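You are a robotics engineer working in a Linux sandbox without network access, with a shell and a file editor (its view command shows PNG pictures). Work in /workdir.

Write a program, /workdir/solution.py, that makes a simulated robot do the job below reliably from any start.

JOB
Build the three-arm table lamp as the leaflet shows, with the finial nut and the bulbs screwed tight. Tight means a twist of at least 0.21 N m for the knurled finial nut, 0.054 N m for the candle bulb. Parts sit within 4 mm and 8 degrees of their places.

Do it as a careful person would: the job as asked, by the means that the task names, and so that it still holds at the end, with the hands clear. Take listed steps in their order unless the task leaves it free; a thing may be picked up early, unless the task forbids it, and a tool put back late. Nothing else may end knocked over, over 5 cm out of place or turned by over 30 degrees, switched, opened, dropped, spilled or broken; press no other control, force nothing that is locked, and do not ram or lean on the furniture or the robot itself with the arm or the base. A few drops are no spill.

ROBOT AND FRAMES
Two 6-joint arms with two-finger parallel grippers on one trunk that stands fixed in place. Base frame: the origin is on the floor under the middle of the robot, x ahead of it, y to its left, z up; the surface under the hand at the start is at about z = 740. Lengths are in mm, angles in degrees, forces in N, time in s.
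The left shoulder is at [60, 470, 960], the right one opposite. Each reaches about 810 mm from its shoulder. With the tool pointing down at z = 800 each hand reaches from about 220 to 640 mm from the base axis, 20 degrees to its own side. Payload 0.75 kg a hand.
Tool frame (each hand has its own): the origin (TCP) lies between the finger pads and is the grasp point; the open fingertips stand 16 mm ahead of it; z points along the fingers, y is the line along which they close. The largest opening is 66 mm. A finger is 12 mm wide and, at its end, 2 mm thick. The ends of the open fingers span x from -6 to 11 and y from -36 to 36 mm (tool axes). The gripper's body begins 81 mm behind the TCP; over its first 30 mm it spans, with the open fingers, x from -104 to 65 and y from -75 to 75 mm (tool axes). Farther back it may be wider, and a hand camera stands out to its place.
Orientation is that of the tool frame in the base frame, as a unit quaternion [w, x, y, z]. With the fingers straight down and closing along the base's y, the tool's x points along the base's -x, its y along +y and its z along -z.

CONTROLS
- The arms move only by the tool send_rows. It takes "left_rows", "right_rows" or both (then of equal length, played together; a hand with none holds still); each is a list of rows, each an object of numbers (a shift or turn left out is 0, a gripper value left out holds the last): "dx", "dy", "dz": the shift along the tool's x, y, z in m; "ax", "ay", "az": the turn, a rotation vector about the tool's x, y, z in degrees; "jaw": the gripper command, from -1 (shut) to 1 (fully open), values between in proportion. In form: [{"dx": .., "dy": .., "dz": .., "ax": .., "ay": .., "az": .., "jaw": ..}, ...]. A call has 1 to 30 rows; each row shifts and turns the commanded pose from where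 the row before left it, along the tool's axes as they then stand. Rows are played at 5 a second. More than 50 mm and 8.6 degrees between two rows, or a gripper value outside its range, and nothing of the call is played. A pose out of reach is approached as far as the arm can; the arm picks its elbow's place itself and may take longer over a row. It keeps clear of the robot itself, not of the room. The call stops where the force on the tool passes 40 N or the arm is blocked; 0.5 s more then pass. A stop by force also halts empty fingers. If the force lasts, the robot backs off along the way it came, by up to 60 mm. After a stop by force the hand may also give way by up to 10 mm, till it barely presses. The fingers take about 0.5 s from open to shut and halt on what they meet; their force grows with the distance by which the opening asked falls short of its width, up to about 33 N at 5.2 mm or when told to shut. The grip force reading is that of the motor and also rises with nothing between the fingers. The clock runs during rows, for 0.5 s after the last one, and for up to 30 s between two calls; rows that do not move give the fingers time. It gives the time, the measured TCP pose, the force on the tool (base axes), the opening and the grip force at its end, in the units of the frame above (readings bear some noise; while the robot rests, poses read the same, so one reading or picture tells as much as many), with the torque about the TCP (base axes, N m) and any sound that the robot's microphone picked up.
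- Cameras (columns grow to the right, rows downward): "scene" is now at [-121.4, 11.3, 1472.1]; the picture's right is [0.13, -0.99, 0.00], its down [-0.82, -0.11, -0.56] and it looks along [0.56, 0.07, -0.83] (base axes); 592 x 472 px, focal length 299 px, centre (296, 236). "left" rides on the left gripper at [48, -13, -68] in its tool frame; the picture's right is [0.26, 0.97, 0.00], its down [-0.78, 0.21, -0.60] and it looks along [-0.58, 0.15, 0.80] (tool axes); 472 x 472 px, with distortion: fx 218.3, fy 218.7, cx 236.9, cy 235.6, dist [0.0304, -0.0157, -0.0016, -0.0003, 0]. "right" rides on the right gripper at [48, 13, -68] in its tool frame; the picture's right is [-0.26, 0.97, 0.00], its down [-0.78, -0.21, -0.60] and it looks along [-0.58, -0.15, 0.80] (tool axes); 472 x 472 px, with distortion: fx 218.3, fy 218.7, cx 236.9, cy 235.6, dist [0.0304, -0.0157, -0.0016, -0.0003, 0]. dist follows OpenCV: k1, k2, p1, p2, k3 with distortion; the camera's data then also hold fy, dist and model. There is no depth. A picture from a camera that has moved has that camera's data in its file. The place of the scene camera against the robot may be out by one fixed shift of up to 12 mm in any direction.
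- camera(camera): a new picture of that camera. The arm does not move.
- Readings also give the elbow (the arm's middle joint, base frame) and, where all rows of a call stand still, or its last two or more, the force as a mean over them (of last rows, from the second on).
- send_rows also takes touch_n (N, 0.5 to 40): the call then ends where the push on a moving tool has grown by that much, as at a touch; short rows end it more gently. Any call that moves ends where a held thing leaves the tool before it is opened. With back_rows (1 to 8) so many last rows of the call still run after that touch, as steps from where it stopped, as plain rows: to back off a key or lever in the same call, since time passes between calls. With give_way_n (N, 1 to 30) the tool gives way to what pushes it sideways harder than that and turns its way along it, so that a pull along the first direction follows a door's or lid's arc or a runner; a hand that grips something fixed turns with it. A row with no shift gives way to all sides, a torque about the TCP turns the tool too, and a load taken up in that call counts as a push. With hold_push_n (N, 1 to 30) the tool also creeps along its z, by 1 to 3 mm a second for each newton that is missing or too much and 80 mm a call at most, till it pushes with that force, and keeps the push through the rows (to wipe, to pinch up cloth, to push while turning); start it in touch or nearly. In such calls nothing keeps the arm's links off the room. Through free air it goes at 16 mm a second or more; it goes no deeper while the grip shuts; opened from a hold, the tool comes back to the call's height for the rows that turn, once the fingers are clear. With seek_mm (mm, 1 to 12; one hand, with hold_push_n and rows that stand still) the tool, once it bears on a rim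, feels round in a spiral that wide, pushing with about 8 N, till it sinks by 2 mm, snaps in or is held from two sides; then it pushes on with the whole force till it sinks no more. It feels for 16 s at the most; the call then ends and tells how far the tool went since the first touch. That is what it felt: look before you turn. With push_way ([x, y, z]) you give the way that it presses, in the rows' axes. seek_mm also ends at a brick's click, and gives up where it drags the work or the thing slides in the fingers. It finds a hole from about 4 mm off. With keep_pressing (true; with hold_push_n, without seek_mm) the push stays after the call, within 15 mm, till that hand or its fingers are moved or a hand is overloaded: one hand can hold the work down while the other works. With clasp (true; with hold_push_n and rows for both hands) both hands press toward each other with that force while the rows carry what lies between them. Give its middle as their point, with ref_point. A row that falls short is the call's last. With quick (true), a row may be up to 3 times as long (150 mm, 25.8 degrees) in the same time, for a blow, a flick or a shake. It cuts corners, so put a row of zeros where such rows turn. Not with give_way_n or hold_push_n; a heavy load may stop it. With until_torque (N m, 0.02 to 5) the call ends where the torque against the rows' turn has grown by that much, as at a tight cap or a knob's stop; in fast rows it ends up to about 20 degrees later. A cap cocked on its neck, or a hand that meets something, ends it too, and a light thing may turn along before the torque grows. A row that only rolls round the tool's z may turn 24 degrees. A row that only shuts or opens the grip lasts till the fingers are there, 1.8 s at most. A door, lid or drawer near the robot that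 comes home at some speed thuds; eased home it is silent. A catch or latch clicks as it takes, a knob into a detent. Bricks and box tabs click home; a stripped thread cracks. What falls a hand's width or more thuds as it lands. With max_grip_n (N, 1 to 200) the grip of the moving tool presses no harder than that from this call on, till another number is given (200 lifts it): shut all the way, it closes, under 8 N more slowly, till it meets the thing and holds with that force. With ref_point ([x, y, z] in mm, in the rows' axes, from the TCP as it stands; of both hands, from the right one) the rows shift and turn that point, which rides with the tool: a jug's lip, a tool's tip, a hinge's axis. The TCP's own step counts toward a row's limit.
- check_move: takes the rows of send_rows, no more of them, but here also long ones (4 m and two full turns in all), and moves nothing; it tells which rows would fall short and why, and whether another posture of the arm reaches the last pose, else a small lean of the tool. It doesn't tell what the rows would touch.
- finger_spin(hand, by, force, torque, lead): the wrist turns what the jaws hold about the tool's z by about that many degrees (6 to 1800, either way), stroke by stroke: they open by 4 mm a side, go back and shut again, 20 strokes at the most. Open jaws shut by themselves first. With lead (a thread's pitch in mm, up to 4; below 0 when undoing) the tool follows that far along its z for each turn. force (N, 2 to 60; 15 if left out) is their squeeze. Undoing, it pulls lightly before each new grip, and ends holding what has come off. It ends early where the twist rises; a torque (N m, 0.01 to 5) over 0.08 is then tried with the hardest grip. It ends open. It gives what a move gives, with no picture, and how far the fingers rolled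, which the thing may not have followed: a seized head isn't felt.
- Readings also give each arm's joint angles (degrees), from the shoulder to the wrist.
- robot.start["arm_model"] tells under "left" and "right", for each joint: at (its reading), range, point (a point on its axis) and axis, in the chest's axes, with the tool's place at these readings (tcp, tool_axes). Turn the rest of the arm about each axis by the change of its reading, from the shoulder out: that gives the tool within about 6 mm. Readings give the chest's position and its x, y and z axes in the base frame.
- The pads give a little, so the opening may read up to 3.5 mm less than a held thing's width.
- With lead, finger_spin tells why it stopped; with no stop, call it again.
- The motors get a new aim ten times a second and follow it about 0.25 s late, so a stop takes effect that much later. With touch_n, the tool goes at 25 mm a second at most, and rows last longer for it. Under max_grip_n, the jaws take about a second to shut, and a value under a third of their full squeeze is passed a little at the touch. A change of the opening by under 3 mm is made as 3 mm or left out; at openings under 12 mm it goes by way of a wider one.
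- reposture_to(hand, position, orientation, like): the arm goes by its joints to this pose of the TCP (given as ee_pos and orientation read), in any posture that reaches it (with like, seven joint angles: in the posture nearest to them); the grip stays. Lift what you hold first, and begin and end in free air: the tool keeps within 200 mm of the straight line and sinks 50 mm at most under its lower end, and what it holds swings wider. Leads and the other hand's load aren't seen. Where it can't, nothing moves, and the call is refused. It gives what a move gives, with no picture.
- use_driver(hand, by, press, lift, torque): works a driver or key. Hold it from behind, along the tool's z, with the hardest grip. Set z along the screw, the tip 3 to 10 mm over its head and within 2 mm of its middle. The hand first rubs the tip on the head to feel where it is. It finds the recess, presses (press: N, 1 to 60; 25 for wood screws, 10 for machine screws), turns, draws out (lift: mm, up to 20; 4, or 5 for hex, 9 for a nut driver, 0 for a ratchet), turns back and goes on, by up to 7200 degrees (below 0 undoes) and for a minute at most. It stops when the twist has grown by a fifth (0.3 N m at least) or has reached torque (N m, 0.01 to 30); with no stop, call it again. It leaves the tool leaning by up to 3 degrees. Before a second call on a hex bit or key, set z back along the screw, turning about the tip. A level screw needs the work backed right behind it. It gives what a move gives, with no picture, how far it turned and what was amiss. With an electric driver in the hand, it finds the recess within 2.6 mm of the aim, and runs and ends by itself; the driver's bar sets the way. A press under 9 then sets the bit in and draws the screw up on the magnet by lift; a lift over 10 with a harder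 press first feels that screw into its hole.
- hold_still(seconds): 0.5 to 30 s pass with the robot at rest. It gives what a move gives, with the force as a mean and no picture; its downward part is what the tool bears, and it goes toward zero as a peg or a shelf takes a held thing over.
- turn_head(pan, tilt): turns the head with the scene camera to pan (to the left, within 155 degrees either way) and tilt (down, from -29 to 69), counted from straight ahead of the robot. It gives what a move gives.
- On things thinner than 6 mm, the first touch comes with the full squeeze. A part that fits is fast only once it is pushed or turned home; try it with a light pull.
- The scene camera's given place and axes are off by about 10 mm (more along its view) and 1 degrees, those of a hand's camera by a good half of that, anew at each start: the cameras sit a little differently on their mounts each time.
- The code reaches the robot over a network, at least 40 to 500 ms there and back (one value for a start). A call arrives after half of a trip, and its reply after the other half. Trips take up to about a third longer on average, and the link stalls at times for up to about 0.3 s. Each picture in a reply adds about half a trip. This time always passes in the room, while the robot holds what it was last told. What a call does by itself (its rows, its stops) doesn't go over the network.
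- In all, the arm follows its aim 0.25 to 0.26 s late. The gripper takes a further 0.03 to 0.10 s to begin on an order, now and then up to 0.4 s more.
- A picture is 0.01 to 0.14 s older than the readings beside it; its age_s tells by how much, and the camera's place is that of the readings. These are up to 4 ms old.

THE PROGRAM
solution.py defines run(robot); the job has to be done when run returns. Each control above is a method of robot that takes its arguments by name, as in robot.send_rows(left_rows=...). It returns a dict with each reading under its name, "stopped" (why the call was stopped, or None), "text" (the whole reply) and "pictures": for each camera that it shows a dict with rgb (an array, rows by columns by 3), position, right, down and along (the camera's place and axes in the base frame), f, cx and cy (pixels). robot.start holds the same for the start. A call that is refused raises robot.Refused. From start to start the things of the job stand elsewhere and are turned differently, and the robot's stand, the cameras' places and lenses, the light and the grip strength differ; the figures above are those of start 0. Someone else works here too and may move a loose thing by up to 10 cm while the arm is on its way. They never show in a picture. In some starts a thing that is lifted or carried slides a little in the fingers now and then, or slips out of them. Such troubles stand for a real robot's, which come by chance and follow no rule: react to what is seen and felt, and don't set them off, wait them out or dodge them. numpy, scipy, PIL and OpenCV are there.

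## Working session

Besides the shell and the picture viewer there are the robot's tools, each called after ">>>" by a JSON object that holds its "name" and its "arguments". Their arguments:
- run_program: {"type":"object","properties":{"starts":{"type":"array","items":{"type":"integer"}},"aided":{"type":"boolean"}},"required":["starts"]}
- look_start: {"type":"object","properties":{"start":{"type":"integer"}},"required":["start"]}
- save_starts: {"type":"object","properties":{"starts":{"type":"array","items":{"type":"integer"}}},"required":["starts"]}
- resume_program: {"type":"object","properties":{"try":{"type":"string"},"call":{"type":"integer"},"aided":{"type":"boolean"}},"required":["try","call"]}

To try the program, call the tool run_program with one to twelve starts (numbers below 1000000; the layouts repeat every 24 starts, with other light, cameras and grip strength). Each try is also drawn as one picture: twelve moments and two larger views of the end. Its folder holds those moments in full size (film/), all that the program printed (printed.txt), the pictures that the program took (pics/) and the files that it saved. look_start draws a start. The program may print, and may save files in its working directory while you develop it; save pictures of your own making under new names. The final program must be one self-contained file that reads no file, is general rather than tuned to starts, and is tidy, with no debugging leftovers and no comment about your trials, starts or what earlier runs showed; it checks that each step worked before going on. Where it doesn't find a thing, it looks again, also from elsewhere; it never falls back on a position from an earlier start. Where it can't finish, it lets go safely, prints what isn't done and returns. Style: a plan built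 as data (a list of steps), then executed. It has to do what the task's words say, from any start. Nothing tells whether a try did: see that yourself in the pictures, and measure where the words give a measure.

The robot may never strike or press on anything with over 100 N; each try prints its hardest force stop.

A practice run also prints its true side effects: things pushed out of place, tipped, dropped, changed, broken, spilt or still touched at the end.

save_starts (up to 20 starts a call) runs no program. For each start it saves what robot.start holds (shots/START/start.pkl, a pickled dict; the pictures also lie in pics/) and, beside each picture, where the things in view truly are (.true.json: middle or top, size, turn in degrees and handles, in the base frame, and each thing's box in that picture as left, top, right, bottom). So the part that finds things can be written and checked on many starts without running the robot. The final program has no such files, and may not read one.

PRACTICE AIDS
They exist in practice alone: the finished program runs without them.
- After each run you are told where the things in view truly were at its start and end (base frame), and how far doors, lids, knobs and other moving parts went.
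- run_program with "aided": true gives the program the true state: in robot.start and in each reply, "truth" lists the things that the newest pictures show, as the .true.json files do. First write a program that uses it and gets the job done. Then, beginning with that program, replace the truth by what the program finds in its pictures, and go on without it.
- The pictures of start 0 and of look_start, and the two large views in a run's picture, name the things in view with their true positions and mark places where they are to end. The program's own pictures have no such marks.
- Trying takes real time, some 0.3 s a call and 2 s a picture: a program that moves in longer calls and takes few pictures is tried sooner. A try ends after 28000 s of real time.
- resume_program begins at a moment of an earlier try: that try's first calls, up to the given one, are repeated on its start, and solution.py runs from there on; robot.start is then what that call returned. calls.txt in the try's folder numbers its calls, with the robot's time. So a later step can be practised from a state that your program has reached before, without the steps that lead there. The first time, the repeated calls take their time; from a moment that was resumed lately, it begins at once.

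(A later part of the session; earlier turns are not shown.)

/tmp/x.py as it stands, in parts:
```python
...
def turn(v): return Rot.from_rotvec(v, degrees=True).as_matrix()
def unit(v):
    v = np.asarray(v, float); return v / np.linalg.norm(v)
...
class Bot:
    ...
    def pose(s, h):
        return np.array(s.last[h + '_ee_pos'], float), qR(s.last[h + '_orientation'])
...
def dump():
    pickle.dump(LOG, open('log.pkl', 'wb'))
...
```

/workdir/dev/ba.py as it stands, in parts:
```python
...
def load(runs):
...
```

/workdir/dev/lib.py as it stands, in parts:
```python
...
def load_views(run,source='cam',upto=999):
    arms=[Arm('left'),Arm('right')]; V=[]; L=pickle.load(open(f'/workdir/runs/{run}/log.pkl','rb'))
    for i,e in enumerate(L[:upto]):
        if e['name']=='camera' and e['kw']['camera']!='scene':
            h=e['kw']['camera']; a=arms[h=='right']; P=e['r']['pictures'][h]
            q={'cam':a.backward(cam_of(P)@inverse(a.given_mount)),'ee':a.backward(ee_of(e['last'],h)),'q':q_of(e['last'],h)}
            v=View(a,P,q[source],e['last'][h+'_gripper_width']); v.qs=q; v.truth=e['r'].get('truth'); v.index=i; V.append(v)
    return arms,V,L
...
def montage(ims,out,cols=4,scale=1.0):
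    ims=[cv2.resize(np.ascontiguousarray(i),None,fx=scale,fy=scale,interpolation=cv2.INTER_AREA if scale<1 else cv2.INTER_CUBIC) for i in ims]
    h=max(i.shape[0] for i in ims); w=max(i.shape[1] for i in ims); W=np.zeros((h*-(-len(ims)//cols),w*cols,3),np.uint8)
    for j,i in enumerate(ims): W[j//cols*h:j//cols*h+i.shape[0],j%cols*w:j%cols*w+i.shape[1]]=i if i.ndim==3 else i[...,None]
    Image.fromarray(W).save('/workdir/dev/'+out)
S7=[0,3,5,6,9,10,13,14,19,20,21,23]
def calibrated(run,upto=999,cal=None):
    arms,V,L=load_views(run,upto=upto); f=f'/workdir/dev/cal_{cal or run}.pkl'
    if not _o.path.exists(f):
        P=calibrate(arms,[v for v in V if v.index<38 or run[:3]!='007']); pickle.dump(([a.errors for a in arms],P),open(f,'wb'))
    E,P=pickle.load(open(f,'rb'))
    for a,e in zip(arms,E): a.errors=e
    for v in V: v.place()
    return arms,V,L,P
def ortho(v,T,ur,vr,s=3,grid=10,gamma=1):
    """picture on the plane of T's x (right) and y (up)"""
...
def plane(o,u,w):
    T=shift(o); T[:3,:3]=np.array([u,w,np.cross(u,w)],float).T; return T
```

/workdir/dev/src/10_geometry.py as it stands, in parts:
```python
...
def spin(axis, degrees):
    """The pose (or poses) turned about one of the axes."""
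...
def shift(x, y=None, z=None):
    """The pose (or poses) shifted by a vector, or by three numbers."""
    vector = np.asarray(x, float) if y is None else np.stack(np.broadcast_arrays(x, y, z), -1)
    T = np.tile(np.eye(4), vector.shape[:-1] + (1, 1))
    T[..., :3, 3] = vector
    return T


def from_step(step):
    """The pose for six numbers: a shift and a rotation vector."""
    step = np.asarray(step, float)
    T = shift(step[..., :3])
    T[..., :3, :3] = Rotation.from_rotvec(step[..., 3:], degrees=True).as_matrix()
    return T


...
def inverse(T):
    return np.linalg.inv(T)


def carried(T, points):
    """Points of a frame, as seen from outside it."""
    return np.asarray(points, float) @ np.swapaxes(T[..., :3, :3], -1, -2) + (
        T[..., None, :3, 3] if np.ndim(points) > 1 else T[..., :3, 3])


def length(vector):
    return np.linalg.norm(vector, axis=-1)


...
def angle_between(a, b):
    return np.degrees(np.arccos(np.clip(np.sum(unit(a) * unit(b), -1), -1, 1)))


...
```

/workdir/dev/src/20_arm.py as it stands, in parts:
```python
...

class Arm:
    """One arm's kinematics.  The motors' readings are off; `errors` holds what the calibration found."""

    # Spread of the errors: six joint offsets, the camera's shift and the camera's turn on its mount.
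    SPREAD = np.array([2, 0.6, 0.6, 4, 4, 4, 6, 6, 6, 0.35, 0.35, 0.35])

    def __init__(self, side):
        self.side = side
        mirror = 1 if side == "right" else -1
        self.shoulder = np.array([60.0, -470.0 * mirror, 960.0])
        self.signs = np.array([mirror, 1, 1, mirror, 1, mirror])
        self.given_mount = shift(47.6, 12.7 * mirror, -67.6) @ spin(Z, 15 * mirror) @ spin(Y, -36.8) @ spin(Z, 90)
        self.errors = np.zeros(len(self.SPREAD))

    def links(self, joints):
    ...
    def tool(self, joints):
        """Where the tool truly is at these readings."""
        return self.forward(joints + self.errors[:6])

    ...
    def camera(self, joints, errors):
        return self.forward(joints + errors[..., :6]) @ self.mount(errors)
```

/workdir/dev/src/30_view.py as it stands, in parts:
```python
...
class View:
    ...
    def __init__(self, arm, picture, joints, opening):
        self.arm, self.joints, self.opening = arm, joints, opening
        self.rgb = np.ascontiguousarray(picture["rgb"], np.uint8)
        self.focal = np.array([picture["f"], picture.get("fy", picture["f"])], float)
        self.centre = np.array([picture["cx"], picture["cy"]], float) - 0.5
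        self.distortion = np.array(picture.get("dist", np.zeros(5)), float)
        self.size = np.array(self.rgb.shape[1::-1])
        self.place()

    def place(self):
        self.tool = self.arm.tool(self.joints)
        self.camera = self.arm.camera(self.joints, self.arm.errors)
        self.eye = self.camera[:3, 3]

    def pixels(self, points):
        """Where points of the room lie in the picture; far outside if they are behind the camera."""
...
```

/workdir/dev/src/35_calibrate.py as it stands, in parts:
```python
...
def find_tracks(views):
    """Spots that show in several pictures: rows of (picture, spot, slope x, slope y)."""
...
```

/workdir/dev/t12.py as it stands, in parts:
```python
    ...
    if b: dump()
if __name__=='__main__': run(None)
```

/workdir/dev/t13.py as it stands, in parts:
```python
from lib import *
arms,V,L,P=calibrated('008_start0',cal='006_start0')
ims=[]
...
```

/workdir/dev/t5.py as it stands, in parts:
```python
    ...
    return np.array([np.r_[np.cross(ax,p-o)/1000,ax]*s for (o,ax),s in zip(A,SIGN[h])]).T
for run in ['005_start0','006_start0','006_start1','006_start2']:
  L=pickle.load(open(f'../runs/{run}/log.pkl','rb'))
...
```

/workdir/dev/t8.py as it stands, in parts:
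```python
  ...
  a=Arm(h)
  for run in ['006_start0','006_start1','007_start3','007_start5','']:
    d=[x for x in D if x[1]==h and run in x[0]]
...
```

View /workdir/dev/a.png

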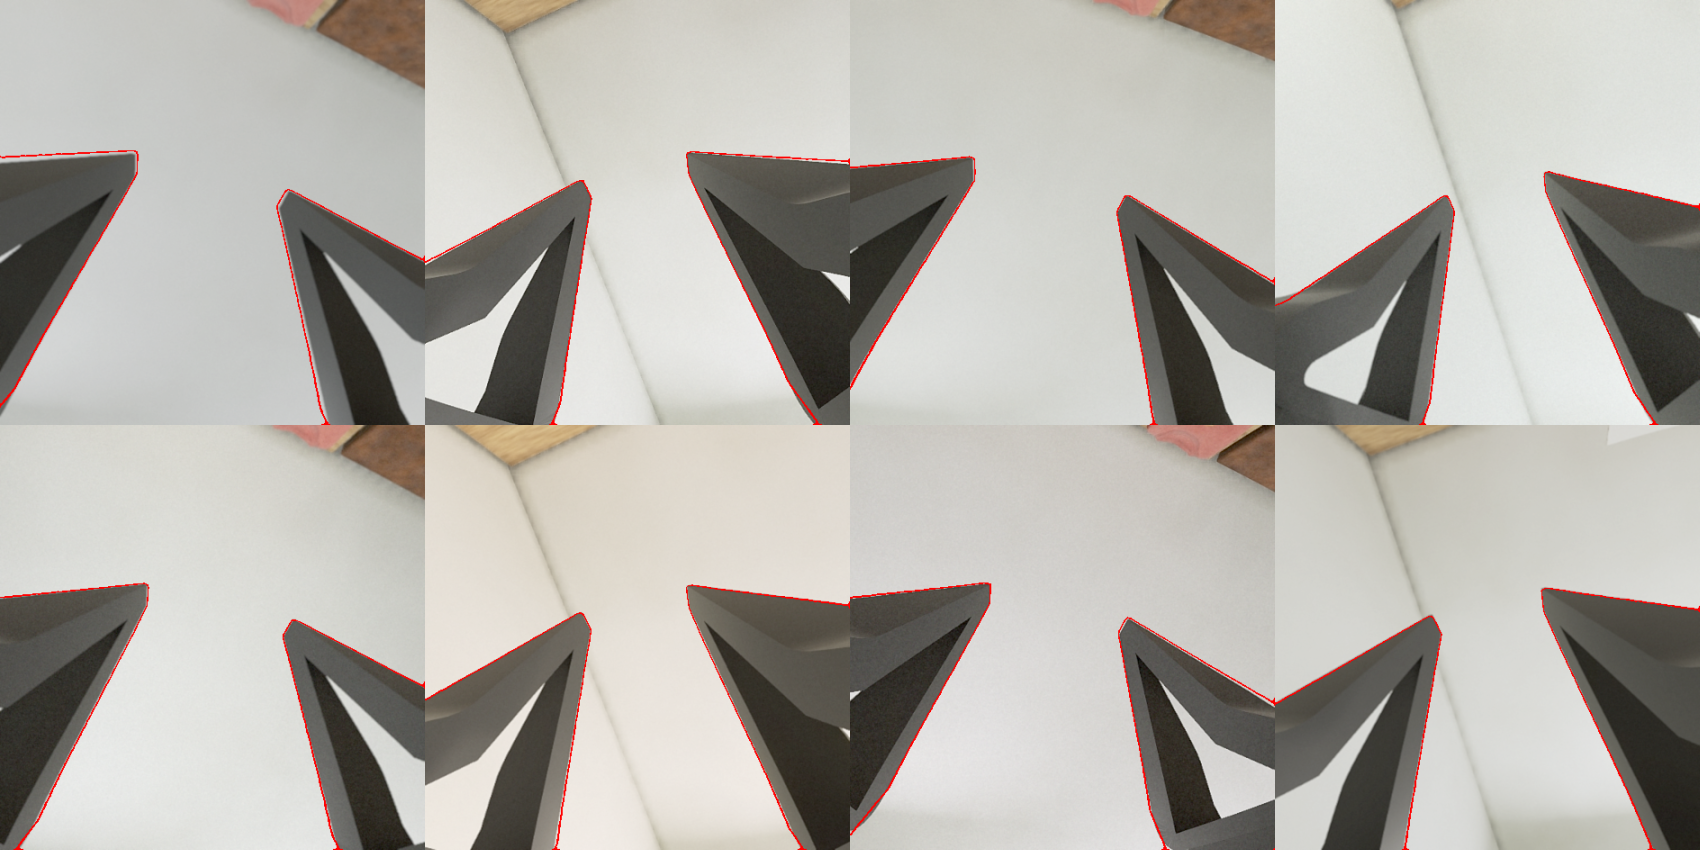

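```bash
cd /workdir/dev; cat > t15.py <<'E'
from lib import *
_,V5,_,_=calibrated('005_start0',cal='006_start0'); _,V8,_,_=calibrated('008_start0',cal='006_start0')
V=V5+[v for v in V8 if v.index>40]
def side(v,o,R,H,s,ur=None):
    d=unit((v.eye-o)*[1,1,0]); im=ortho(v,plane(o,np.cross(UP,d),UP),ur or (-R,R),(-R*.55,H+R*.45),s,5,.7); el=90-angle_between(v.eye-o-[0,0,H/2],UP)
    cv2.putText(im,f'{v.index} el{el:.0f}',(30,im.shape[0]-6),0,.45,(255,255,0)); return im
def best(o,H,n=3,maxel=50):
    c=[]
    for v in V:
        p=v.pixels(o+np.array([[0,0,0],[0,0,H]])); g=cv2.blur(v.rgb.max(2),(9,9))
        if (p<15).any() or (p>457).any(): continue
        m=p.mean(0).astype(int)
        if min(g[int(q[1]),int(q[0])] for q in (p.mean(0),p[1]))<38: continue
        el=90-angle_between(v.eye-o-[0,0,H/2],UP); c.append((length(v.eye-o)*(1+el/35),v))
    return [v for _,v in sorted(c,key=lambda x:x[0])[:n]]
if __name__=='__main__':
  ims=[]
  for o,R,H in (((365,-169,749),30,36),((400,21,749),30,34),((373,-42,749),30,30),((488,91,749),30,32)):
    o=np.array(o,float); ims+=[side(v,o,R,H,6) for v in best(o,H,4)]
  montage(ims,'a.png',4)
E
python3 t15.py
```

```text
(no output)
```

View /workdir/dev/a.png

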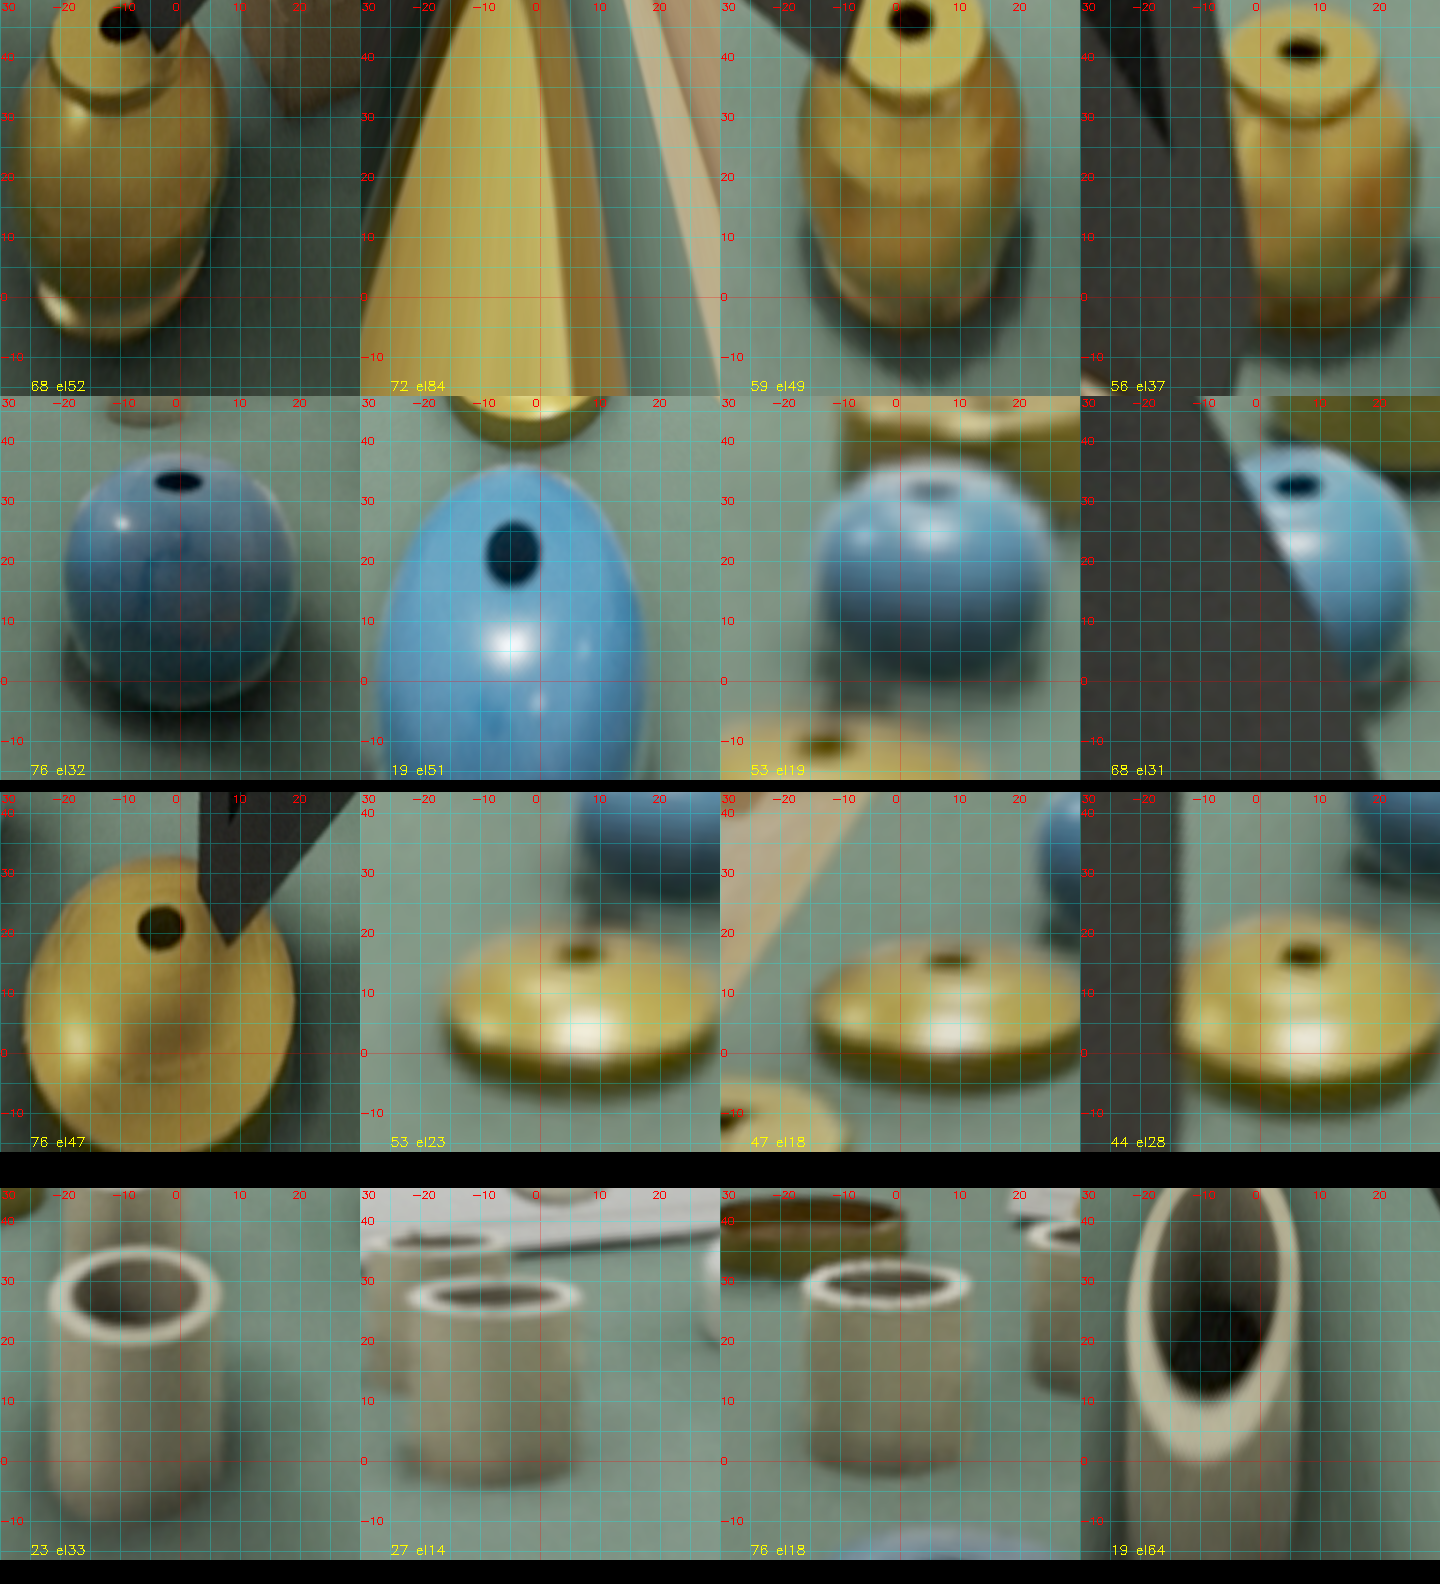

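```bash
cd /workdir/dev/src; cat > 25_shapes.py <<'E'

# ------------------------------------------------------------------ shapes of the parts

NOTHING, BRASS, BLUE, PINK, WHITE, BLACK, STEEL, WOOD = range(8)


class Lathe:
    """A turned body about z.  Its outline is a list of (radius, height), from the bottom round the outside."""

    def __init__(self, stuff, outline, at=(0, 0, 0)):
        self.stuff, self.outline, self.at = stuff, np.array(outline, float), np.array(at, float)
        self.low = self.outline[:, 1].min() - 1
        corners = np.round((self.outline - [0, self.low]) * 4 * 16 - 8).astype(np.int32)
        self.section = np.zeros(tuple(corners.max(0)[::-1] // 16 + 4), np.uint8)
        cv2.fillPoly(self.section, [corners], 1, shift=4)
        self.runs = np.roll(self.outline, -1, 0) - self.outline
        sharp = angle_between(self.runs, np.roll(self.runs, 1, 0)) > 32
        self.creases = self.outline[sharp & (self.outline[:, 0] > 0)]

    def holds(self, points):
        points = points - self.at
        row = np.clip((points[..., Z] - self.low) * 4, 0, self.section.shape[0] - 1).astype(int)
        column = np.minimum(np.hypot(points[..., X], points[..., Y]) * 4, self.section.shape[1] - 1).astype(int)
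        return self.section[row, column] > 0

    def along_outline(self, spacing):
        """Radius, height and the outline's direction at evenly spaced places."""
        reach = np.r_[0, np.cumsum(length(self.runs))]
        at = np.arange(spacing / 2, reach[-1], spacing)
        run = np.searchsorted(reach, at) - 1
        way = unit(self.runs)[run]
        return *(self.outline[run] + way * (at - reach[run])[:, None]).T, way

    def ring(self, radius, height, angle):
        return np.stack(np.broadcast_arrays(radius * np.cos(angle), radius * np.sin(angle), height), -1) + self.at

    def edges(self, eye, spacing):
        """Points on the lines that may show from this eye, and the lines' directions."""
        eye = eye - self.at
        radius, height, way = self.along_outline(spacing)
        with np.errstate(all="ignore"):
            grazing = (radius + way[:, 0] * (eye[Z] - height) / way[:, 1]) / np.hypot(eye[X], eye[Y])
        rim = (np.abs(grazing) < 1) & (radius > 0.5)
        lines = []
        for side in (-1, 1):
            angle = math.atan2(eye[Y], eye[X]) + side * np.arccos(grazing[rim])
            lines.append((self.ring(radius[rim], height[rim], angle), self.ring(*way[rim].T, angle) - self.at))
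        for radius, height in self.creases:
            angle = np.linspace(0, 2 * np.pi, max(10, int(2 * np.pi * radius / spacing)), endpoint=False)
            lines.append((self.ring(radius, height, angle), self.ring(1, 0, angle + np.pi / 2) - self.at))
        return lines

    def skin(self, spacing):
        radius, height, _ = self.along_outline(spacing)
        return np.vstack([self.ring(r, h, np.linspace(0, 2 * np.pi, int(2 * np.pi * r / spacing) + 1, endpoint=False))
                          for r, h in [*zip(radius, height), *self.creases]])


class Block:
    """A box between two corners; of NOTHING, it is a hole in what was listed before it."""

    def __init__(self, stuff, low, high, turn=0.0):
        self.stuff, self.box, self.turn = stuff, np.array([low, high], float), spin(Z, turn)[:3, :3]

    def holds(self, points):
        points = points @ self.turn
        return ((points >= self.box[0]) & (points <= self.box[1])).all(-1)

    def edges(self, eye, spacing):
        lines = []
        for axis, one, other in itertools.product(range(3), (0, 1), (0, 1)):
            count = max(3, int((self.box[1, axis] - self.box[0, axis]) / spacing))
            points = np.linspace(*self.box, 2 * count + 1)[1::2]
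            points[:, axis - 1], points[:, axis - 2] = self.box[one, axis - 1], self.box[other, axis - 2]
            lines.append((points @ self.turn.T, np.tile(self.turn[:, axis], (count, 1))))
        return lines

    def skin(self, spacing):
        spans = [np.linspace(low, high, int((high - low) / spacing) + 2) for low, high in self.box.T]
        points = np.stack(np.meshgrid(*spans), -1).reshape(-1, 3)
        return points[((points == self.box[0]) | (points == self.box[1])).any(1)] @ self.turn.T


class Tube:
    """A round bar that is bent in the plane of x and z, along a list of (x, z)."""

    def __init__(self, stuff, radius, bends):
        self.stuff, self.radius, self.bends = stuff, radius, np.insert(np.array(bends, float), Y, 0, 1)
        self.core = self.middle(2.0)[0]

    def middle(self, spacing):
        runs = np.diff(self.bends, axis=0)
        reach = np.r_[0, np.cumsum(length(runs))]
        at = np.arange(spacing / 2, reach[-1], spacing)
        run = np.searchsorted(reach, at) - 1
        return self.bends[run] + unit(runs)[run] * (at - reach[run])[:, None], unit(runs)[run]

    def holds(self, points):
        held = np.abs(points[..., Y]) < self.radius
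        near = points[held]
        squares = np.sum(near ** 2, 1)[:, None] - 2 * near @ self.core.T + np.sum(self.core ** 2, 1)
        held[held] = (squares < self.radius ** 2).any(1)
        return held

    def edges(self, eye, spacing):
        points, way = self.middle(spacing)
        across = unit(np.cross(way, eye - points)) * self.radius
        return [(points + across, way), (points - across, way)]

    def skin(self, spacing):
        points, way = self.middle(spacing)
        ways = [np.cross(way, [0, 1, 0]), np.array([0, 1.0, 0])]
        return np.vstack([points + self.radius * (ways[0] * math.cos(a) + ways[1] * math.sin(a))
                          for a in np.arange(8) * np.pi / 4])


class Shape:
    """A part's shape, made of bodies."""

    def __init__(self, *bodies):
        self.bodies = bodies
        skins = [(body.skin(2.5), body.stuff) for body in bodies if body.stuff]
        self.skin = np.vstack([points for points, _ in skins])
        self.box = np.array([self.skin.min(0) - 0.5, self.skin.max(0) + 0.5])
        self.middle, self.reach = self.box.mean(0), length(self.box[1] - self.box[0]) / 2

    def stuff_at(self, points):
        stuff = np.zeros(points.shape[:-1], np.uint8)
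        for body in self.bodies:
            stuff[body.holds(points)] = body.stuff
        return stuff

    def meets(self, eye, targets):
        """What the lines from the eye through the targets meet first, and at what distance."""
        ways = unit(targets - eye)
        with np.errstate(all="ignore"):
            walls = (self.box[:, None] - eye) / ways
        first, last = np.maximum(walls.min(0).max(1), 0), walls.max(0).min(1)
        stuff, distance = np.zeros(len(ways), np.uint8), np.full(len(ways), np.inf)
        crossing = np.flatnonzero(first < last)
        if len(crossing):
            steps = np.linspace(first[crossing], last[crossing], min(90, int((last - first).max() / 0.9) + 2), axis=1)
            met = self.stuff_at(eye + ways[crossing, None] * steps[..., None])
            hit = (np.arange(len(crossing)), (met > 0).argmax(1))
            stuff[crossing], distance[crossing] = met[hit], np.where(met[hit] > 0, steps[hit], np.inf)
        return stuff, distance

    def edges(self, eye, spacing):
        """The lines that show from this eye: points, the way across each line, and the stuff on either side."""
        points, ways = map(np.vstack, zip(*[line for body in self.bodies for line in body.edges(eye, spacing)]))
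        sight = unit(points - eye)
        across = np.cross(sight, ways)
        plain = length(across) > 0.2
        points, across = points[plain], unit(across[plain])
        stuff, distance = self.meets(eye, np.vstack([points - 0.7 * across, points + 0.7 * across]))
        stuff, behind = stuff.reshape(2, -1).T, distance.reshape(2, -1).T - length(points - eye)[:, None]
        shown = (behind.max(1) > -1.5) & (behind.min(1) < 4) & ((behind.min(1) > -4) | (behind.max(1) > 4))
        return points[shown], across[shown], stuff[shown]


def bored(bore, *outline):
    """An outline closed through a bore of this radius."""
    return [(bore, outline[0][1]), *outline, (bore, outline[-1][1])]


SHAPES = {
    "foot": Shape(Lathe(WHITE, bored(0, (64, 0), (64, 12), (60, 16))),
                  Lathe(BRASS, bored(0, (27, 16), (27, 20), (20, 26), (13, 26), (13, 32))),
                  Lathe(STEEL, bored(0, (3, 32), (3, 160)))),
    "stem": Shape(Lathe(BRASS, bored(4, (14, 0), (14, 4), (12, 6), (17, 11), (19.5, 18), (17.5, 25), (12, 31), (13, 33), (13, 36)))),
    "bead": Shape(Lathe(BLUE, bored(4, (11, 0), (16.5, 4.5), (19, 10), (20, 15), (19, 20), (16.5, 25.5), (11, 30)))),
    "hub": Shape(Lathe(BRASS, bored(4, (27, 0), (27, 26))),
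                 *[Block(NOTHING, (13.75, -4.25, 10), (22.25, 4.25, 26), turn) for turn in (0, 120, 240)]),
    "cover": Shape(Lathe(BRASS, bored(4, (23, 0), (23, 4), (18, 9), (10, 13), (6, 14)))),
    "nut": Shape(Lathe(BRASS, bored(0, (10, 0), (10, 12), (6, 14), (6.5, 17), (0.5, 28)))),
    "pan": Shape(Lathe(BRASS, [(11, 0), (28, 0), (28, 12), (25, 12), (25, 3), (11, 3)])),
    "sleeve": Shape(Lathe(WHITE, bored(11, (14, 0), (14, 28)))),
    "shade": Shape(Lathe(PINK, [(17, 0), (19, 0), (23, 12), (25, 28), (25, 50), (27.5, 68), (25.5, 68), (23, 50), (23, 28), (21, 12)])),
    "bulb": Shape(Lathe(STEEL, bored(0, (4, 0), (6, 3), (6, 14))),
                  Lathe(WHITE, bored(0, (8, 14), (13, 22), (16, 34), (15, 46), (10.5, 60), (4, 72), (1.5, 74)))),
    "arm": Shape(Block(BRASS, (-4, -4, -12), (4, 4, 0)), Block(BRASS, (-5, -5, 0), (11, 5, 10)),
                 Tube(BRASS, 4, [(11, 5), (20, 4), (30, -6), (40, -20), (55, -27), (70, -22), (80, -10), (82, 5)]),
                 Lathe(BRASS, bored(0, (15, 5), (15, 8)), (82, 0, 0)),
                 Lathe(BLACK, [(0, 8), (10, 8), (10, 50), (6.5, 50), (6.5, 36), (0, 36)], (82, 0, 0))),
}

E
cat >> 30_view.py <<'E'
    def hand_distance(self):
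        """For every fourth pixel, how far away the hand's own fingers are; infinite where they don't show."""
        if self.fingers is None:
            grid = np.stack(np.meshgrid(*[np.arange(0, size + 3, 4) for size in self.size]), -1)
            rays = self.rays(grid) @ self.tool[:3, :3]
            eye, nearest = carried(inverse(self.tool), self.eye), np.full(len(rays), np.inf)
            for side, (normals, offsets) in itertools.product((1, -1), FINGER_WALLS):
                mirror = np.array([1, side, 1])
                room = offsets + 0.9 - normals @ (eye * mirror - [0, self.opening / 2, 0])
                speed = (rays * mirror) @ normals.T + 1e-12
                first, last = np.where(speed < 0, room / speed, 0).max(1), np.where(speed > 0, room / speed, 1e3).min(1)
                nearest = np.where(first < last, np.minimum(nearest, first), nearest)
            self.fingers = cv2.erode(nearest.reshape(grid.shape[:2]).astype(np.float32), np.ones((2, 2)), anchor=(0, 0))
        return self.fingers

    def shows(self, pixels, distance=np.inf):
        """Whether something at these pixels, so far away, is in the picture and not behind a finger."""
        inside = ((pixels > 2) & (pixels < self.size - 3)).all(-1)
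        cell = np.where(inside[..., None], pixels // 4, 0).astype(int)
        return inside & (self.hand_distance()[cell[..., 1], cell[..., 0]] >= distance)

    def sample(self, image, pixels):
        flat = pixels.reshape(len(pixels), -1, 2).astype(np.float32)
        return cv2.remap(image, flat, None, cv2.INTER_LINEAR).reshape(pixels.shape[:-1] + image.shape[2:])

E
python3 - <<'E'
s=open('30_view.py').read()
s=s.replace("        self.eye = self.camera[:3, 3]\n","        self.eye, self.fingers = self.camera[:3, 3], None\n")
open('30_view.py','w').write(s)
s=open('20_arm.py').read()
s=s.replace('''

class Arm:''','''
# A finger's cross sections in the tool frame: z, x from and to, y from and to beyond half the opening.
FINGER = np.array([[16.3, -1.5, 8.4, 0, 2.1], [0, -6.5, 12, 1, 7.5], [-20, -13.8, 16.2, 3.1, 17.4],
                   [-40, -21.6, 21, 5.4, 24.2], [-50, -26, 28.5, 6, 25.5], [-80, -28, 29, 6, 27]])


def finger_walls(upper, lower):
    """The planes round the finger between two cross sections, as normals and offsets."""
    slope = (upper - lower)[1:] / (upper[0] - lower[0])
    normals = np.array([[-1, 0, slope[0]], [1, 0, -slope[1]], [0, -1, slope[2]], [0, 1, -slope[3]], UP, -UP])
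    offsets = np.r_[upper[1:] * [-1, 1, -1, 1] + normals[:4, Z] * upper[0], upper[0], -lower[0]]
    return normals, offsets


FINGER_WALLS = [finger_walls(*pair) for pair in zip(FINGER, FINGER[1:])]


class Arm:''',1)
open('20_arm.py','w').write(s)
E
cd ..; cat > t16.py <<'E'
from lib import *
import colorsys
# colour statistics of materials via truth positions
for s in S7[:12]:
    arms,V,L,P=calibrated(f'007_start{s}',38)
    out=[]
    for h in ('left','right'):
        vs=[v for v in V if v.arm.side==h]; mats=[]
        for v in vs:
            hsv=cv2.cvtColor(v.rgb,cv2.COLOR_RGB2HSV); m=(hsv[...,0]>40)&(hsv[...,0]<85)&(hsv[...,1]>35)&(hsv[...,2]>45)
            mats.append(np.median(v.rgb[m],0) if m.sum()>3000 else np.full(3,np.nan))
        mats=np.array(mats); out.append(f"{np.nanmedian(mats,0)} ratio {np.nanmedian(mats/mats[:,1:2],0)} sd {np.nanstd(mats/mats[:,1:2],0)} G {np.nanmin(mats[:,1])}-{np.nanmax(mats[:,1])}")
    print(s,*out)
E
python3 t16.py
```

```text
0 [ 99.5 121.5 104. ] ratio [0.82 1.   0.86] sd [0. 0. 0.] G 111.0-131.0 [ 92.5 112.5  94. ] ratio [0.82 1.   0.83] sd [0. 0. 0.] G 100.0-125.0
3 [102.  124.  100.5] ratio [0.82 1.   0.81] sd [0.   0.   0.01] G 108.0-134.0 [ 99. 117.  94.] ratio [0.84 1.   0.8 ] sd [0.   0.   0.01] G 104.0-137.0
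5 [ 94.5 116.5  96.5] ratio [0.81 1.   0.83] sd [0. 0. 0.] G 106.0-135.0 [ 94.5 119.5  99. ] ratio [0.79 1.   0.83] sd [0.01 0.   0.01] G 108.0-127.0
6 [ 99.5 119.5  97. ] ratio [0.83 1.   0.81] sd [0. 0. 0.] G 111.0-128.0 [ 94.5 109.5  87.5] ratio [0.86 1.   0.8 ] sd [0.01 0.   0.01] G 104.0-128.0
9 [107. 119.  95.] ratio [0.9 1.  0.8] sd [0. 0. 0.] G 112.0-137.0 [112.  136.  112.5] ratio [0.82 1.   0.83] sd [0. 0. 0.] G 126.0-148.0
10 [102.  125.5 102.5] ratio [0.81 1.   0.82] sd [0.01 0.   0.01] G 115.0-138.0 [ 94.  110.5  88. ] ratio [0.85 1.   0.79] sd [0.01 0.   0.01] G 99.0-126.0
13 [102.5 123.  102. ] ratio [0.83 1.   0.83] sd [0. 0. 0.] G 115.0-138.0 [108. 125. 100.] ratio [0.86 1.   0.8 ] sd [0. 0. 0.] G 114.0-145.0
14 [105.5 125.  100. ] ratio [0.84 1.   0.8 ] sd [0. 0. 0.] G 113.0-133.0 [116.  130.  101.5] ratio [0.89 1.   0.77] sd [0.   0.   0.01] G 117.0-145.0
19 [111.5 131.5 109. ] ratio [0.84 1.   0.83] sd [0.   0.   0.01] G 117.0-140.0 [ 84.5 100.   80. ] ratio [0.84 1.   0.8 ] sd [0.01 0.   0.01] G 94.0-117.0
20 [104. 123. 102.] ratio [0.85 1.   0.82] sd [0.   0.   0.01] G 119.0-137.0 [ 90.  105.5  85. ] ratio [0.86 1.   0.81] sd [0.01 0.   0.  ] G 98.0-115.0
21 [ 95.5 114.   91.5] ratio [0.84 1.   0.8 ] sd [0.   0.   0.01] G 107.0-129.0 [ 93.  111.5  88. ] ratio [0.84 1.   0.79] sd [0.01 0.   0.01] G 96.0-119.0
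23 [110. 134. 110.] ratio [0.82 1.   0.82] sd [0.   0.   0.01] G 121.0-163.0 [100.  121.5  99. ] ratio [0.82 1.   0.82] sd [0.   0.   0.01] G 98.0-134.0
```

```bash
cd /workdir/dev/src; cat > 40_fit.py <<'E'

# ------------------------------------------------------------------ measuring a part in pictures

def ramp(value, zero, one):
    return np.clip((value - zero) / (one - zero), 0, 1)


def stuff_map(rgb):
    """For each pixel, how well its colour fits each kind of stuff."""
    hue, saturation, value = np.moveaxis(cv2.cvtColor(rgb / np.float32(255), cv2.COLOR_RGB2HSV), -1, 0)
    red = (hue + 180) % 360 - 180
    mat = ramp(hue, 75, 95) * ramp(hue, 185, 170) * ramp(saturation, 0.07, 0.13)
    yellow = ramp(hue, 28, 36) * ramp(hue, 80, 66)
    fits = np.zeros((8,) + hue.shape, np.float32)
    fits[NOTHING] = mat
    fits[BRASS] = yellow * np.maximum(ramp(saturation + (hue - 42) * 0.022, 0.56, 0.7), ramp(value, 0.85, 0.95))
    fits[BLUE] = ramp(hue, 186, 194) * ramp(hue, 240, 225) * ramp(saturation, 0.15, 0.3)
    fits[PINK] = ramp(red, -50, -35) * ramp(red, 20, 10) * ramp(saturation, 0.08, 0.16) * ramp(value, 0.1, 0.18)
    fits[WHITE] = ramp(saturation, 0.42, 0.3) * (1 - mat) * (1 - fits[PINK]) * (1 - fits[BLUE]) * ramp(value, 0.15, 0.28)
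    fits[BLACK] = ramp(value, 0.33, 0.2) * ramp(saturation * value, 0.07, 0.04)
    fits[STEEL] = ramp(saturation, 0.45, 0.3) * (1 - 0.7 * mat)
    fits[WOOD] = ramp(hue, 20, 26) * ramp(hue, 48, 42) * ramp(saturation, 0.25, 0.35) * ramp(saturation, 0.85, 0.72)
    return np.moveaxis(fits * 255, 0, -1).astype(np.uint8)


@dataclass
class Sighting:
    """The lines of a shape that should show in one view."""
    view: View
    points: np.ndarray      # in the shape's frame
    pixels: np.ndarray
    normals: np.ndarray     # across the lines, in the picture
    stuff: np.ndarray       # before and beyond each line


def sight(shape, pose, view, others=(), count=60):
    eye = carried(inverse(pose), view.eye)
    spacing = max(2.5 * length(eye - shape.middle) / view.focal[0], min(4.0, 8 * shape.reach / count))
    points, across, stuff = shape.edges(eye, spacing)
    placed, across = carried(pose, points), across @ pose[:3, :3].T
    pixels, distance = view.pixels(placed), length(placed - view.eye)
    along = unit(view.pixels(placed + 0.5 * np.cross(across, unit(placed - view.eye))) - pixels)
    normals = along[:, ::-1] * [1, -1]
    normals *= np.sign(np.sum(normals * (view.pixels(placed + 0.5 * across) - pixels), 1))[:, None]
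    shown = view.shows(pixels, distance)
    for other in others:
        if shown.any() and other.may_hide(view.eye, carried(pose, shape.middle), shape.reach):
            back = inverse(other.pose)
            shown[shown] = other.shape.meets(carried(back, view.eye), carried(back, placed[shown]))[1] > distance[shown] - 1
    return Sighting(view, points[shown], pixels[shown], normals[shown], stuff[shown])


def find_edges(seen, reach):
    """Searches across each line: the offsets of the edges met, in pixels, and how well each fits the line."""
    offsets = np.arange(-reach - 2.0, reach + 2.1, 0.5)
    lines = seen.pixels[:, None] + offsets[:, None] * seen.normals[:, None]
    along = seen.normals[:, None, ::-1] * [1, -1]
    strips = [seen.view.sample(seen.view.colour, lines + side * along) for side in (-1, 0, 1)]
    middle = sum(strips) / 3
    rise = length(middle[:, 5:-3] - middle[:, 3:-5])
    sideways = length(strips[2] - strips[0])[:, 4:-4] / 2
    before, at, after = rise[:, :-2], rise[:, 1:-1], rise[:, 2:]
    peak = (at > before) & (at >= after)
    places = offsets[5:-5] + 0.25 * np.where(peak, (after - before) / np.maximum(2 * at - before - after, 1e-6), 0)
    worth = peak * ramp(at, 2, 9) * ramp(sideways[:, 1:-1] / (at + 1e-6), 0.9, 0.45) * (0.75 + 0.25 * ramp(at, 9, 40))
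    fits = seen.view.sample(seen.view.stuff, lines) / 255
    row = np.arange(len(lines))
    for side, (own, far) in enumerate([(slice(2, -8), slice(8, -2)), (slice(8, -2), slice(2, -8))]):
        stuff, outline = seen.stuff[:, side], (seen.stuff[:, 1 - side] == NOTHING)[:, None]
        match = fits[row, :, stuff]
        worth *= np.where(stuff[:, None] == NOTHING, 1, np.where(
            outline, (0.3 + 0.7 * match[:, own]) * (1 - 0.5 * match[:, far]), 0.7 + 0.3 * match[:, own]))
    return places, worth


@dataclass
class Fit:
    pose: np.ndarray
    support: float      # the share of the shape's lines that were met by fitting edges
    doubt: np.ndarray   # what is left of the spread


def fit(shape, pose, views, spread, axes=None, others=(), reaches=(5, 2.5, 1.2), carriers=None):
    """Moves a shape till its lines lie on edges in the pictures.

    The pose may be off by `spread` along and about `axes`.  With `carriers`, one pose for each view,
    the pose counts from those, as for a thing that is held.
    """
    axes = shift(carried(pose, shape.middle)) if axes is None else axes
    carriers = [np.eye(4)] * len(views) if carriers is None else carriers
    rest, spread, step = inverse(axes) @ pose, np.maximum(spread, 1e-3), np.zeros(6)
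    support, information = 0.0, np.diag(spread ** -2.0)
    for reach in reaches:
        nudged = axes @ from_step(step + 0.05 * np.vstack([np.zeros(6), np.eye(6)])) @ rest
        found = []
        for view, carrier in zip(views, carriers):
            seen = sight(shape, carrier @ nudged[0], view, others)
            if len(seen.points) > 3:
                moved = view.pixels(carried(carrier @ nudged[1:], seen.points)) - seen.pixels
                found.append((np.sum(moved * seen.normals, -1).T / 0.05, *find_edges(seen, reach + 1.5)))
        if not found:
            return Fit(pose, 0.0, spread)
        slopes, places, worth = map(np.vstack, zip(*found))
        change = np.zeros(6)
        for width in np.geomspace(reach, max(0.45, reach / 3.5), 6):
            miss = places - (slopes @ change)[:, None]
            pull = worth * np.exp(-0.5 * (miss / width) ** 2)
            pull /= pull.sum(1, keepdims=True) + 0.25
            weight = pull.sum(1) / (2 * width) ** 2
            information = slopes.T @ (slopes * weight[:, None]) + np.diag(spread ** -2.0)
            change += np.linalg.solve(information, slopes.T @ (pull * miss).sum(1) / (2 * width) ** 2
                                      - (step + change) / spread ** 2)
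        step += change
        support = np.mean((worth * np.exp(-0.5 * ((places - (slopes @ change)[:, None]) / 0.8) ** 2)).max(1))
    return Fit(axes @ from_step(step) @ rest, support, np.sqrt(np.diag(np.linalg.inv(information))))

E
python3 - <<'E'
s=open('30_view.py').read()
s=s.replace('''    def place(self):''','''    @property
    def colour(self):
        if self.floats is None:
            self.floats = self.rgb * self.arm.balance
        return self.floats

    @property
    def stuff(self):
        if self.kinds is None:
            self.kinds = stuff_map(cv2.GaussianBlur(self.colour, (0, 0), 0.6))
        return self.kinds

    def place(self):''').replace("        self.place()\n","        self.floats = self.kinds = None\n        self.place()\n",1)
open('30_view.py','w').write(s)
s=open('20_arm.py').read()
s=s.replace("        self.errors = np.zeros(len(self.SPREAD))\n","        self.errors, self.balance = np.zeros(len(self.SPREAD)), np.ones(3, np.float32)\n")
open('20_arm.py','w').write(s)
s=open('35_calibrate.py').read()
s+='''
def balance_colours(arm, views):
    """Takes out the camera's colour cast, by the green of the mat."""
    pixels = np.vstack([view.rgb[::4, ::4] for view in views if view.arm is arm])
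    hue, saturation, value = np.moveaxis(cv2.cvtColor(pixels, cv2.COLOR_RGB2HSV), -1, 0)
    green = np.median(pixels[(hue > 40) & (hue < 80) & (saturation > 35) & (value > 60)], 0)
    arm.balance = (np.array([0.83, 1, 0.82]) * 120 / green).astype(np.float32)

'''
open('35_calibrate.py','w').write(s)
E
cd ..; cat >> lib.py <<'E'
def draw(v,shape,pose,im=None,s=1,o=(0,0),col=(255,0,0),others=()):
    seen=sight(shape,pose,v,others,count=200)
    for p,n in zip(seen.pixels,seen.normals):
        q=(p-o+.5)*s-.5; t=n[::-1]*[1,-1]*1.5
        cv2.line(im,tuple(((q-t)*16).astype(int).tolist()),tuple(((q+t)*16).astype(int).tolist()),col,1,cv2.LINE_AA,4)
    return im
def crop(v,shape,pose,size=300,pad=1.25,others=(),gamma=.75):
    px=v.pixels(carried(pose,shape.skin)); px=px[(px>-500).all(1)]; c=(px.min(0)+px.max(0))/2; r=max((px.max(0)-px.min(0)).max()/2*pad,12); s=size/(2*r); o=c-r
    im=cv2.warpAffine(np.clip((v.rgb/255)**gamma*255,0,255).astype(np.uint8),np.array([[s,0,(.5-o[0])*s-.5],[0,s,(.5-o[1])*s-.5]]),(size,size),flags=cv2.INTER_CUBIC)
    return draw(v,shape,pose,im,s,o,others=others)
NAMES={'lamp foot':'foot','brass stem':'stem','china bead':'bead','lamp hub':'hub','hub cover':'cover','lamp arm':'arm','drip pan':'pan','candle sleeve':'sleeve','tulip shade':'shade'}
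def things_of(t): return t['things'] if isinstance(t,dict) else t
E
sed -i 's/    for v in V: v.place()/    for v in V: v.place()\n    for a in arms: balance_colours(a,V)/' lib.py; cat > t17.py <<'E'
from lib import *
for s in S7[:6]:
    arms,V,L,P=calibrated(f'007_start{s}',38); t=time.time(); A=[]
    for th in things_of(L[0]['r']['truth']):
        k=NAMES[th['name']]
        if k in('arm','foot') or th['tilt']>3: continue
        T=shift(*th['centre'][:2],th['foot_top_z'][0]); vs=sorted([v for v in V if v.shows(v.pixels(T[:3,3]))],key=lambda v:length(v.eye-T[:3,3]))[:8]
        f=fit(SHAPES[k],T,vs,np.array([10,10,5,0,0,0.]),reaches=(9,5,2.5,1.2))
        A.append(np.r_[T[:3,3],f.pose[:3,3]-T[:3,3],f.support])
        if s==3: print(k,A[-1],f.doubt[:3])
    A=np.array(A); print(s,np.median(A[:,3:],0),np.median(abs(A[:,3:]-np.median(A[:,3:],0)),0),time.time()-t)
E
python3 t17.py
```

```text
0 [5.3  5.66 0.35 0.46] [2.4  1.57 0.73 0.1 ] 2.996225118637085
stem [ 403.   -163.    749.      2.76    2.52    2.      0.59] [0.09 0.1  0.31]
bead [396.    43.   749.     1.71   2.64   2.27   0.56] [0.12 0.15 0.26]
hub [447.   107.   749.     1.72   2.89   1.7    0.45] [0.08 0.11 0.28]
cover [395.   -34.   749.     1.67   2.46   2.91   0.67] [0.09 0.11 0.21]
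pan [358.   185.   749.     1.43   2.08   2.52   0.59] [0.08 0.08 0.2 ]
sleeve [537.   105.   749.     1.48   3.62   2.7    0.79] [0.11 0.1  0.26]
shade [367.   292.   749.    -0.88   1.41   2.31   0.47] [0.08 0.09 0.13]
pan [514.   194.   749.     0.75   2.91   4.17   0.62] [0.08 0.07 0.2 ]
sleeve [631.    33.   749.     1.37   4.38   3.24   0.78] [0.12 0.1  0.21]
pan [594.   190.   749.     0.37   3.72   4.61   0.66] [0.11 0.07 0.22]
sleeve [ 537.   -151.    749.      3.12    3.71    2.73    0.73] [0.12 0.11 0.31]
3 [1.48 2.89 2.7  0.62] [0.24 0.73 0.43 0.06] 2.4714276790618896
5 [6.84 1.78 2.31 0.57] [0.22 0.39 0.49 0.09] 2.468007802963257
6 [1.6  2.02 2.82 0.61] [0.49 0.64 0.69 0.06] 2.4787845611572266
9 [-1.54 -0.96  2.49  0.59] [0.37 0.17 0.37 0.07] 2.3639023303985596
10 [ 1.12  1.12 -1.48  0.52] [0.13 0.11 0.57 0.09] 2.6161813735961914
```

```bash
cd /workdir/dev; python3 - <<'E'
s=open('t10.py').read()
s=s.replace("T=shift(arm.shoulder+e[...,23:26])@spin(Z,a[0])","T=shift(arm.shoulder+e[...,23:26])@spin(X,e[...,38])@spin(Y,e[...,39])@spin(Z,a[0])")
s=s[:s.index("for run in")]
open('baext.py','w').write(s)
E
cat > t10.py <<'E'
from baext import *
for run in ('006_start0','006_start1','006_start2','007_start0','007_start5','007_start3','007_start14'):
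    arms,V,L=load_views(run,upto=999 if run[2]=='6' else 38)
    if not os.path.exists(f'tr_{run}.pkl'): pickle.dump(find_tracks(V),open(f'tr_{run}.pkl','wb'))
    tr=pickle.load(open(f'tr_{run}.pkl','rb'))
    for name,sl,s in (('base',[],1),('shift',[23,24,25],10),('tilt',[38,39],1),('both',[23,24,25,38,39],[10,10,10,1,1]),('sag',[16,17,18,19],.5),('sh+sag',[23,24,25,16,17,18,19],[10]*3+[.5]*4)):
        SP=np.r_[Arm.SPREAD,np.full(28,1e-4)]; SP[sl]=s
        c,e,sd,w=ba(arms,V,tr,SP,np.array([.1]*3+[.02]*3))
        print(run,name,round(c),e[0,sl],e[1,sl])
    print(L[0]['r'].get('chest position'),L[0]['r'].get('chest axes'))
E
OPENBLAS_NUM_THREADS=1 python3 t10.py
```

```text
006_start0 base 9941 [] []
006_start0 shift 9789 [11.3  -0.09  0.89] [ 3.43 -1.57 -7.49]
006_start0 tilt 9651 [-0.44 -0.15] [-0.57  0.65]
006_start0 both 9647 [10.12  0.24 -0.28 -0.14 -0.15] [ 2.04 -1.17 -5.67 -0.21  0.65]
006_start0 sag 9733 [ 0.01 -0.07 -0.26 -0.18] [0.02 0.08 0.5  0.06]
006_start0 sh+sag 9693 [ 9.85 -0.85  0.81  0.01 -0.06 -0.12 -0.03] [ 0.52 -0.79 -4.9   0.02  0.1   0.4  -0.08]
[-0.1, -0.1, 959.9] [[1.0, 0.0, 0.0], [0.0, 1.0, 0.0], [0.0, 0.0, 1.0]]
006_start1 base 8726 [] []
006_start1 shift 8671 [ 1.32 -2.67 -2.69] [ 4.08  1.24 -1.92]
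006_start1 tilt 8679 [ 0.05 -0.13] [0.06 0.41]
006_start1 both 8622 [ 0.77 -2.71 -2.12  0.08 -0.13] [ 3.72  1.6  -1.37 -0.06  0.37]
006_start1 sag 8708 [-0.01 -0.12  0.    0.08] [-0.01  0.05  0.06  0.04]
006_start1 sh+sag 8650 [ 0.66 -2.78 -3.63  0.01 -0.08 -0.04 -0.09] [ 3.62  1.48 -0.48  0.    0.05  0.14  0.07]
[0.0, -0.0, 960.1] [[1.0, 0.0, 0.0], [0.0, 1.0, 0.0], [0.0, 0.0, 1.0]]
006_start2 base 8402 [] []
006_start2 shift 8395 [ 3.09 -0.31 -0.78] [ 2.84 -1.05 -2.85]
006_start2 tilt 8369 [-0.33  0.12] [0.02 0.15]
006_start2 both 8354 [ 2.72  1.08 -0.95 -0.27  0.13] [ 2.65 -1.84 -2.68  0.17  0.13]
006_start2 sag 8394 [ 0.01 -0.04 -0.12 -0.04] [ 0.   -0.01 -0.07 -0.07]
006_start2 sh+sag 8385 [ 2.84 -0.15 -0.27  0.01 -0.06 -0.07  0.07] [ 2.64 -1.05 -2.99  0.   -0.02 -0.12 -0.11]
[-0.1, 0.1, 960.0] [[1.0, 0.0, 0.0], [0.0, 1.0, 0.0], [0.0, 0.0, 1.0]]
007_start0 base 2575 [] []
007_start0 shift 2364 [5.72 4.06 4.49] [  0.63   1.37 -10.06]
007_start0 tilt 2272 [-0.43 -0.14] [-0.61  0.67]
007_start0 both 2268 [ 5.09  4.14 -0.37 -0.11 -0.14] [ 1.16  2.55 -5.83 -0.26  0.68]
007_start0 sag 2293 [ 0.02  0.03 -0.4  -0.36] [ 0.   -0.01  0.56 -0.05]
007_start0 sh+sag 2274 [ 5.6   4.07  0.83  0.    0.04 -0.29 -0.23] [ 0.82  1.88 -6.07  0.   -0.09  0.37 -0.1 ]
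[-0.1, -0.1, 959.9] [[1.0, -0.0002, 0.0], [0.0002, 1.0, 0.0], [0.0, 0.0, 1.0]]
007_start5 base 1786 [] []
007_start5 shift 1783 [ 0.71 -0.07 -1.75] [ 1.44 -0.22 -0.02]
007_start5 tilt 1748 [0.24 0.13] [-0.19 -0.01]
007_start5 both 1743 [ 0.32 -1.94 -1.01  0.28  0.1 ] [ 1.08  1.46 -0.5  -0.25  0.02]
007_start5 sag 1776 [-0.01 -0.04  0.16  0.18] [-0.01  0.01  0.09  0.1 ]
007_start5 sh+sag 1775 [ 0.72 -0.41 -1.64 -0.01 -0.05  0.14  0.17] [ 1.39 -0.03 -0.55 -0.01  0.02  0.12  0.11]
[-0.0, -0.1, 959.9] [[1.0, -0.0002, 0.0], [0.0002, 1.0, 0.0], [0.0, 0.0, 1.0]]
007_start3 base 1632 [] []
007_start3 shift 1632 [ 1.43 -0.98 -0.91] [ 0.23 -0.32 -0.92]
007_start3 tilt 1625 [-0.03  0.17] [-0.06 -0.02]
007_start3 both 1624 [ 1.29 -1.29 -0.69  0.01  0.17] [ 0.04 -0.06 -1.1  -0.07 -0.03]
007_start3 sag 1623 [ 0.   -0.04  0.04  0.2 ] [0.02 0.02 0.   0.  ]
007_start3 sh+sag 1619 [ 0.94 -0.9   0.42 -0.   -0.01  0.11  0.23] [ 0.09 -0.2  -2.16  0.02 -0.   -0.07 -0.03]
[-0.1, -0.1, 959.9] [[1.0, 0.0, 0.0], [0.0, 1.0, 0.0], [0.0, 0.0, 1.0]]
007_start14 base 1752 [] []
007_start14 shift 1749 [ 1.84  0.99 -0.11] [-0.76 -0.38 -0.99]
007_start14 tilt 1732 [-0.25  0.23] [-0.17 -0.13]
007_start14 both 1723 [ 1.96  1.68  0.38 -0.17  0.24] [-0.79 -1.44 -1.62  0.01 -0.14]
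007_start14 sag 1750 [-0.   -0.    0.03 -0.02] [ 0.   -0.07 -0.01  0.05]
007_start14 sh+sag 1739 [ 1.86  1.06  1.64 -0.01  0.02  0.11  0.05] [-0.64 -0.6  -2.88  0.01 -0.11 -0.17 -0.02]
[0.2, 0.1, 960.0] [[1.0, 0.0, 0.0], [0.0, 1.0, 0.0], [0.0, 0.0, 1.0]]
```

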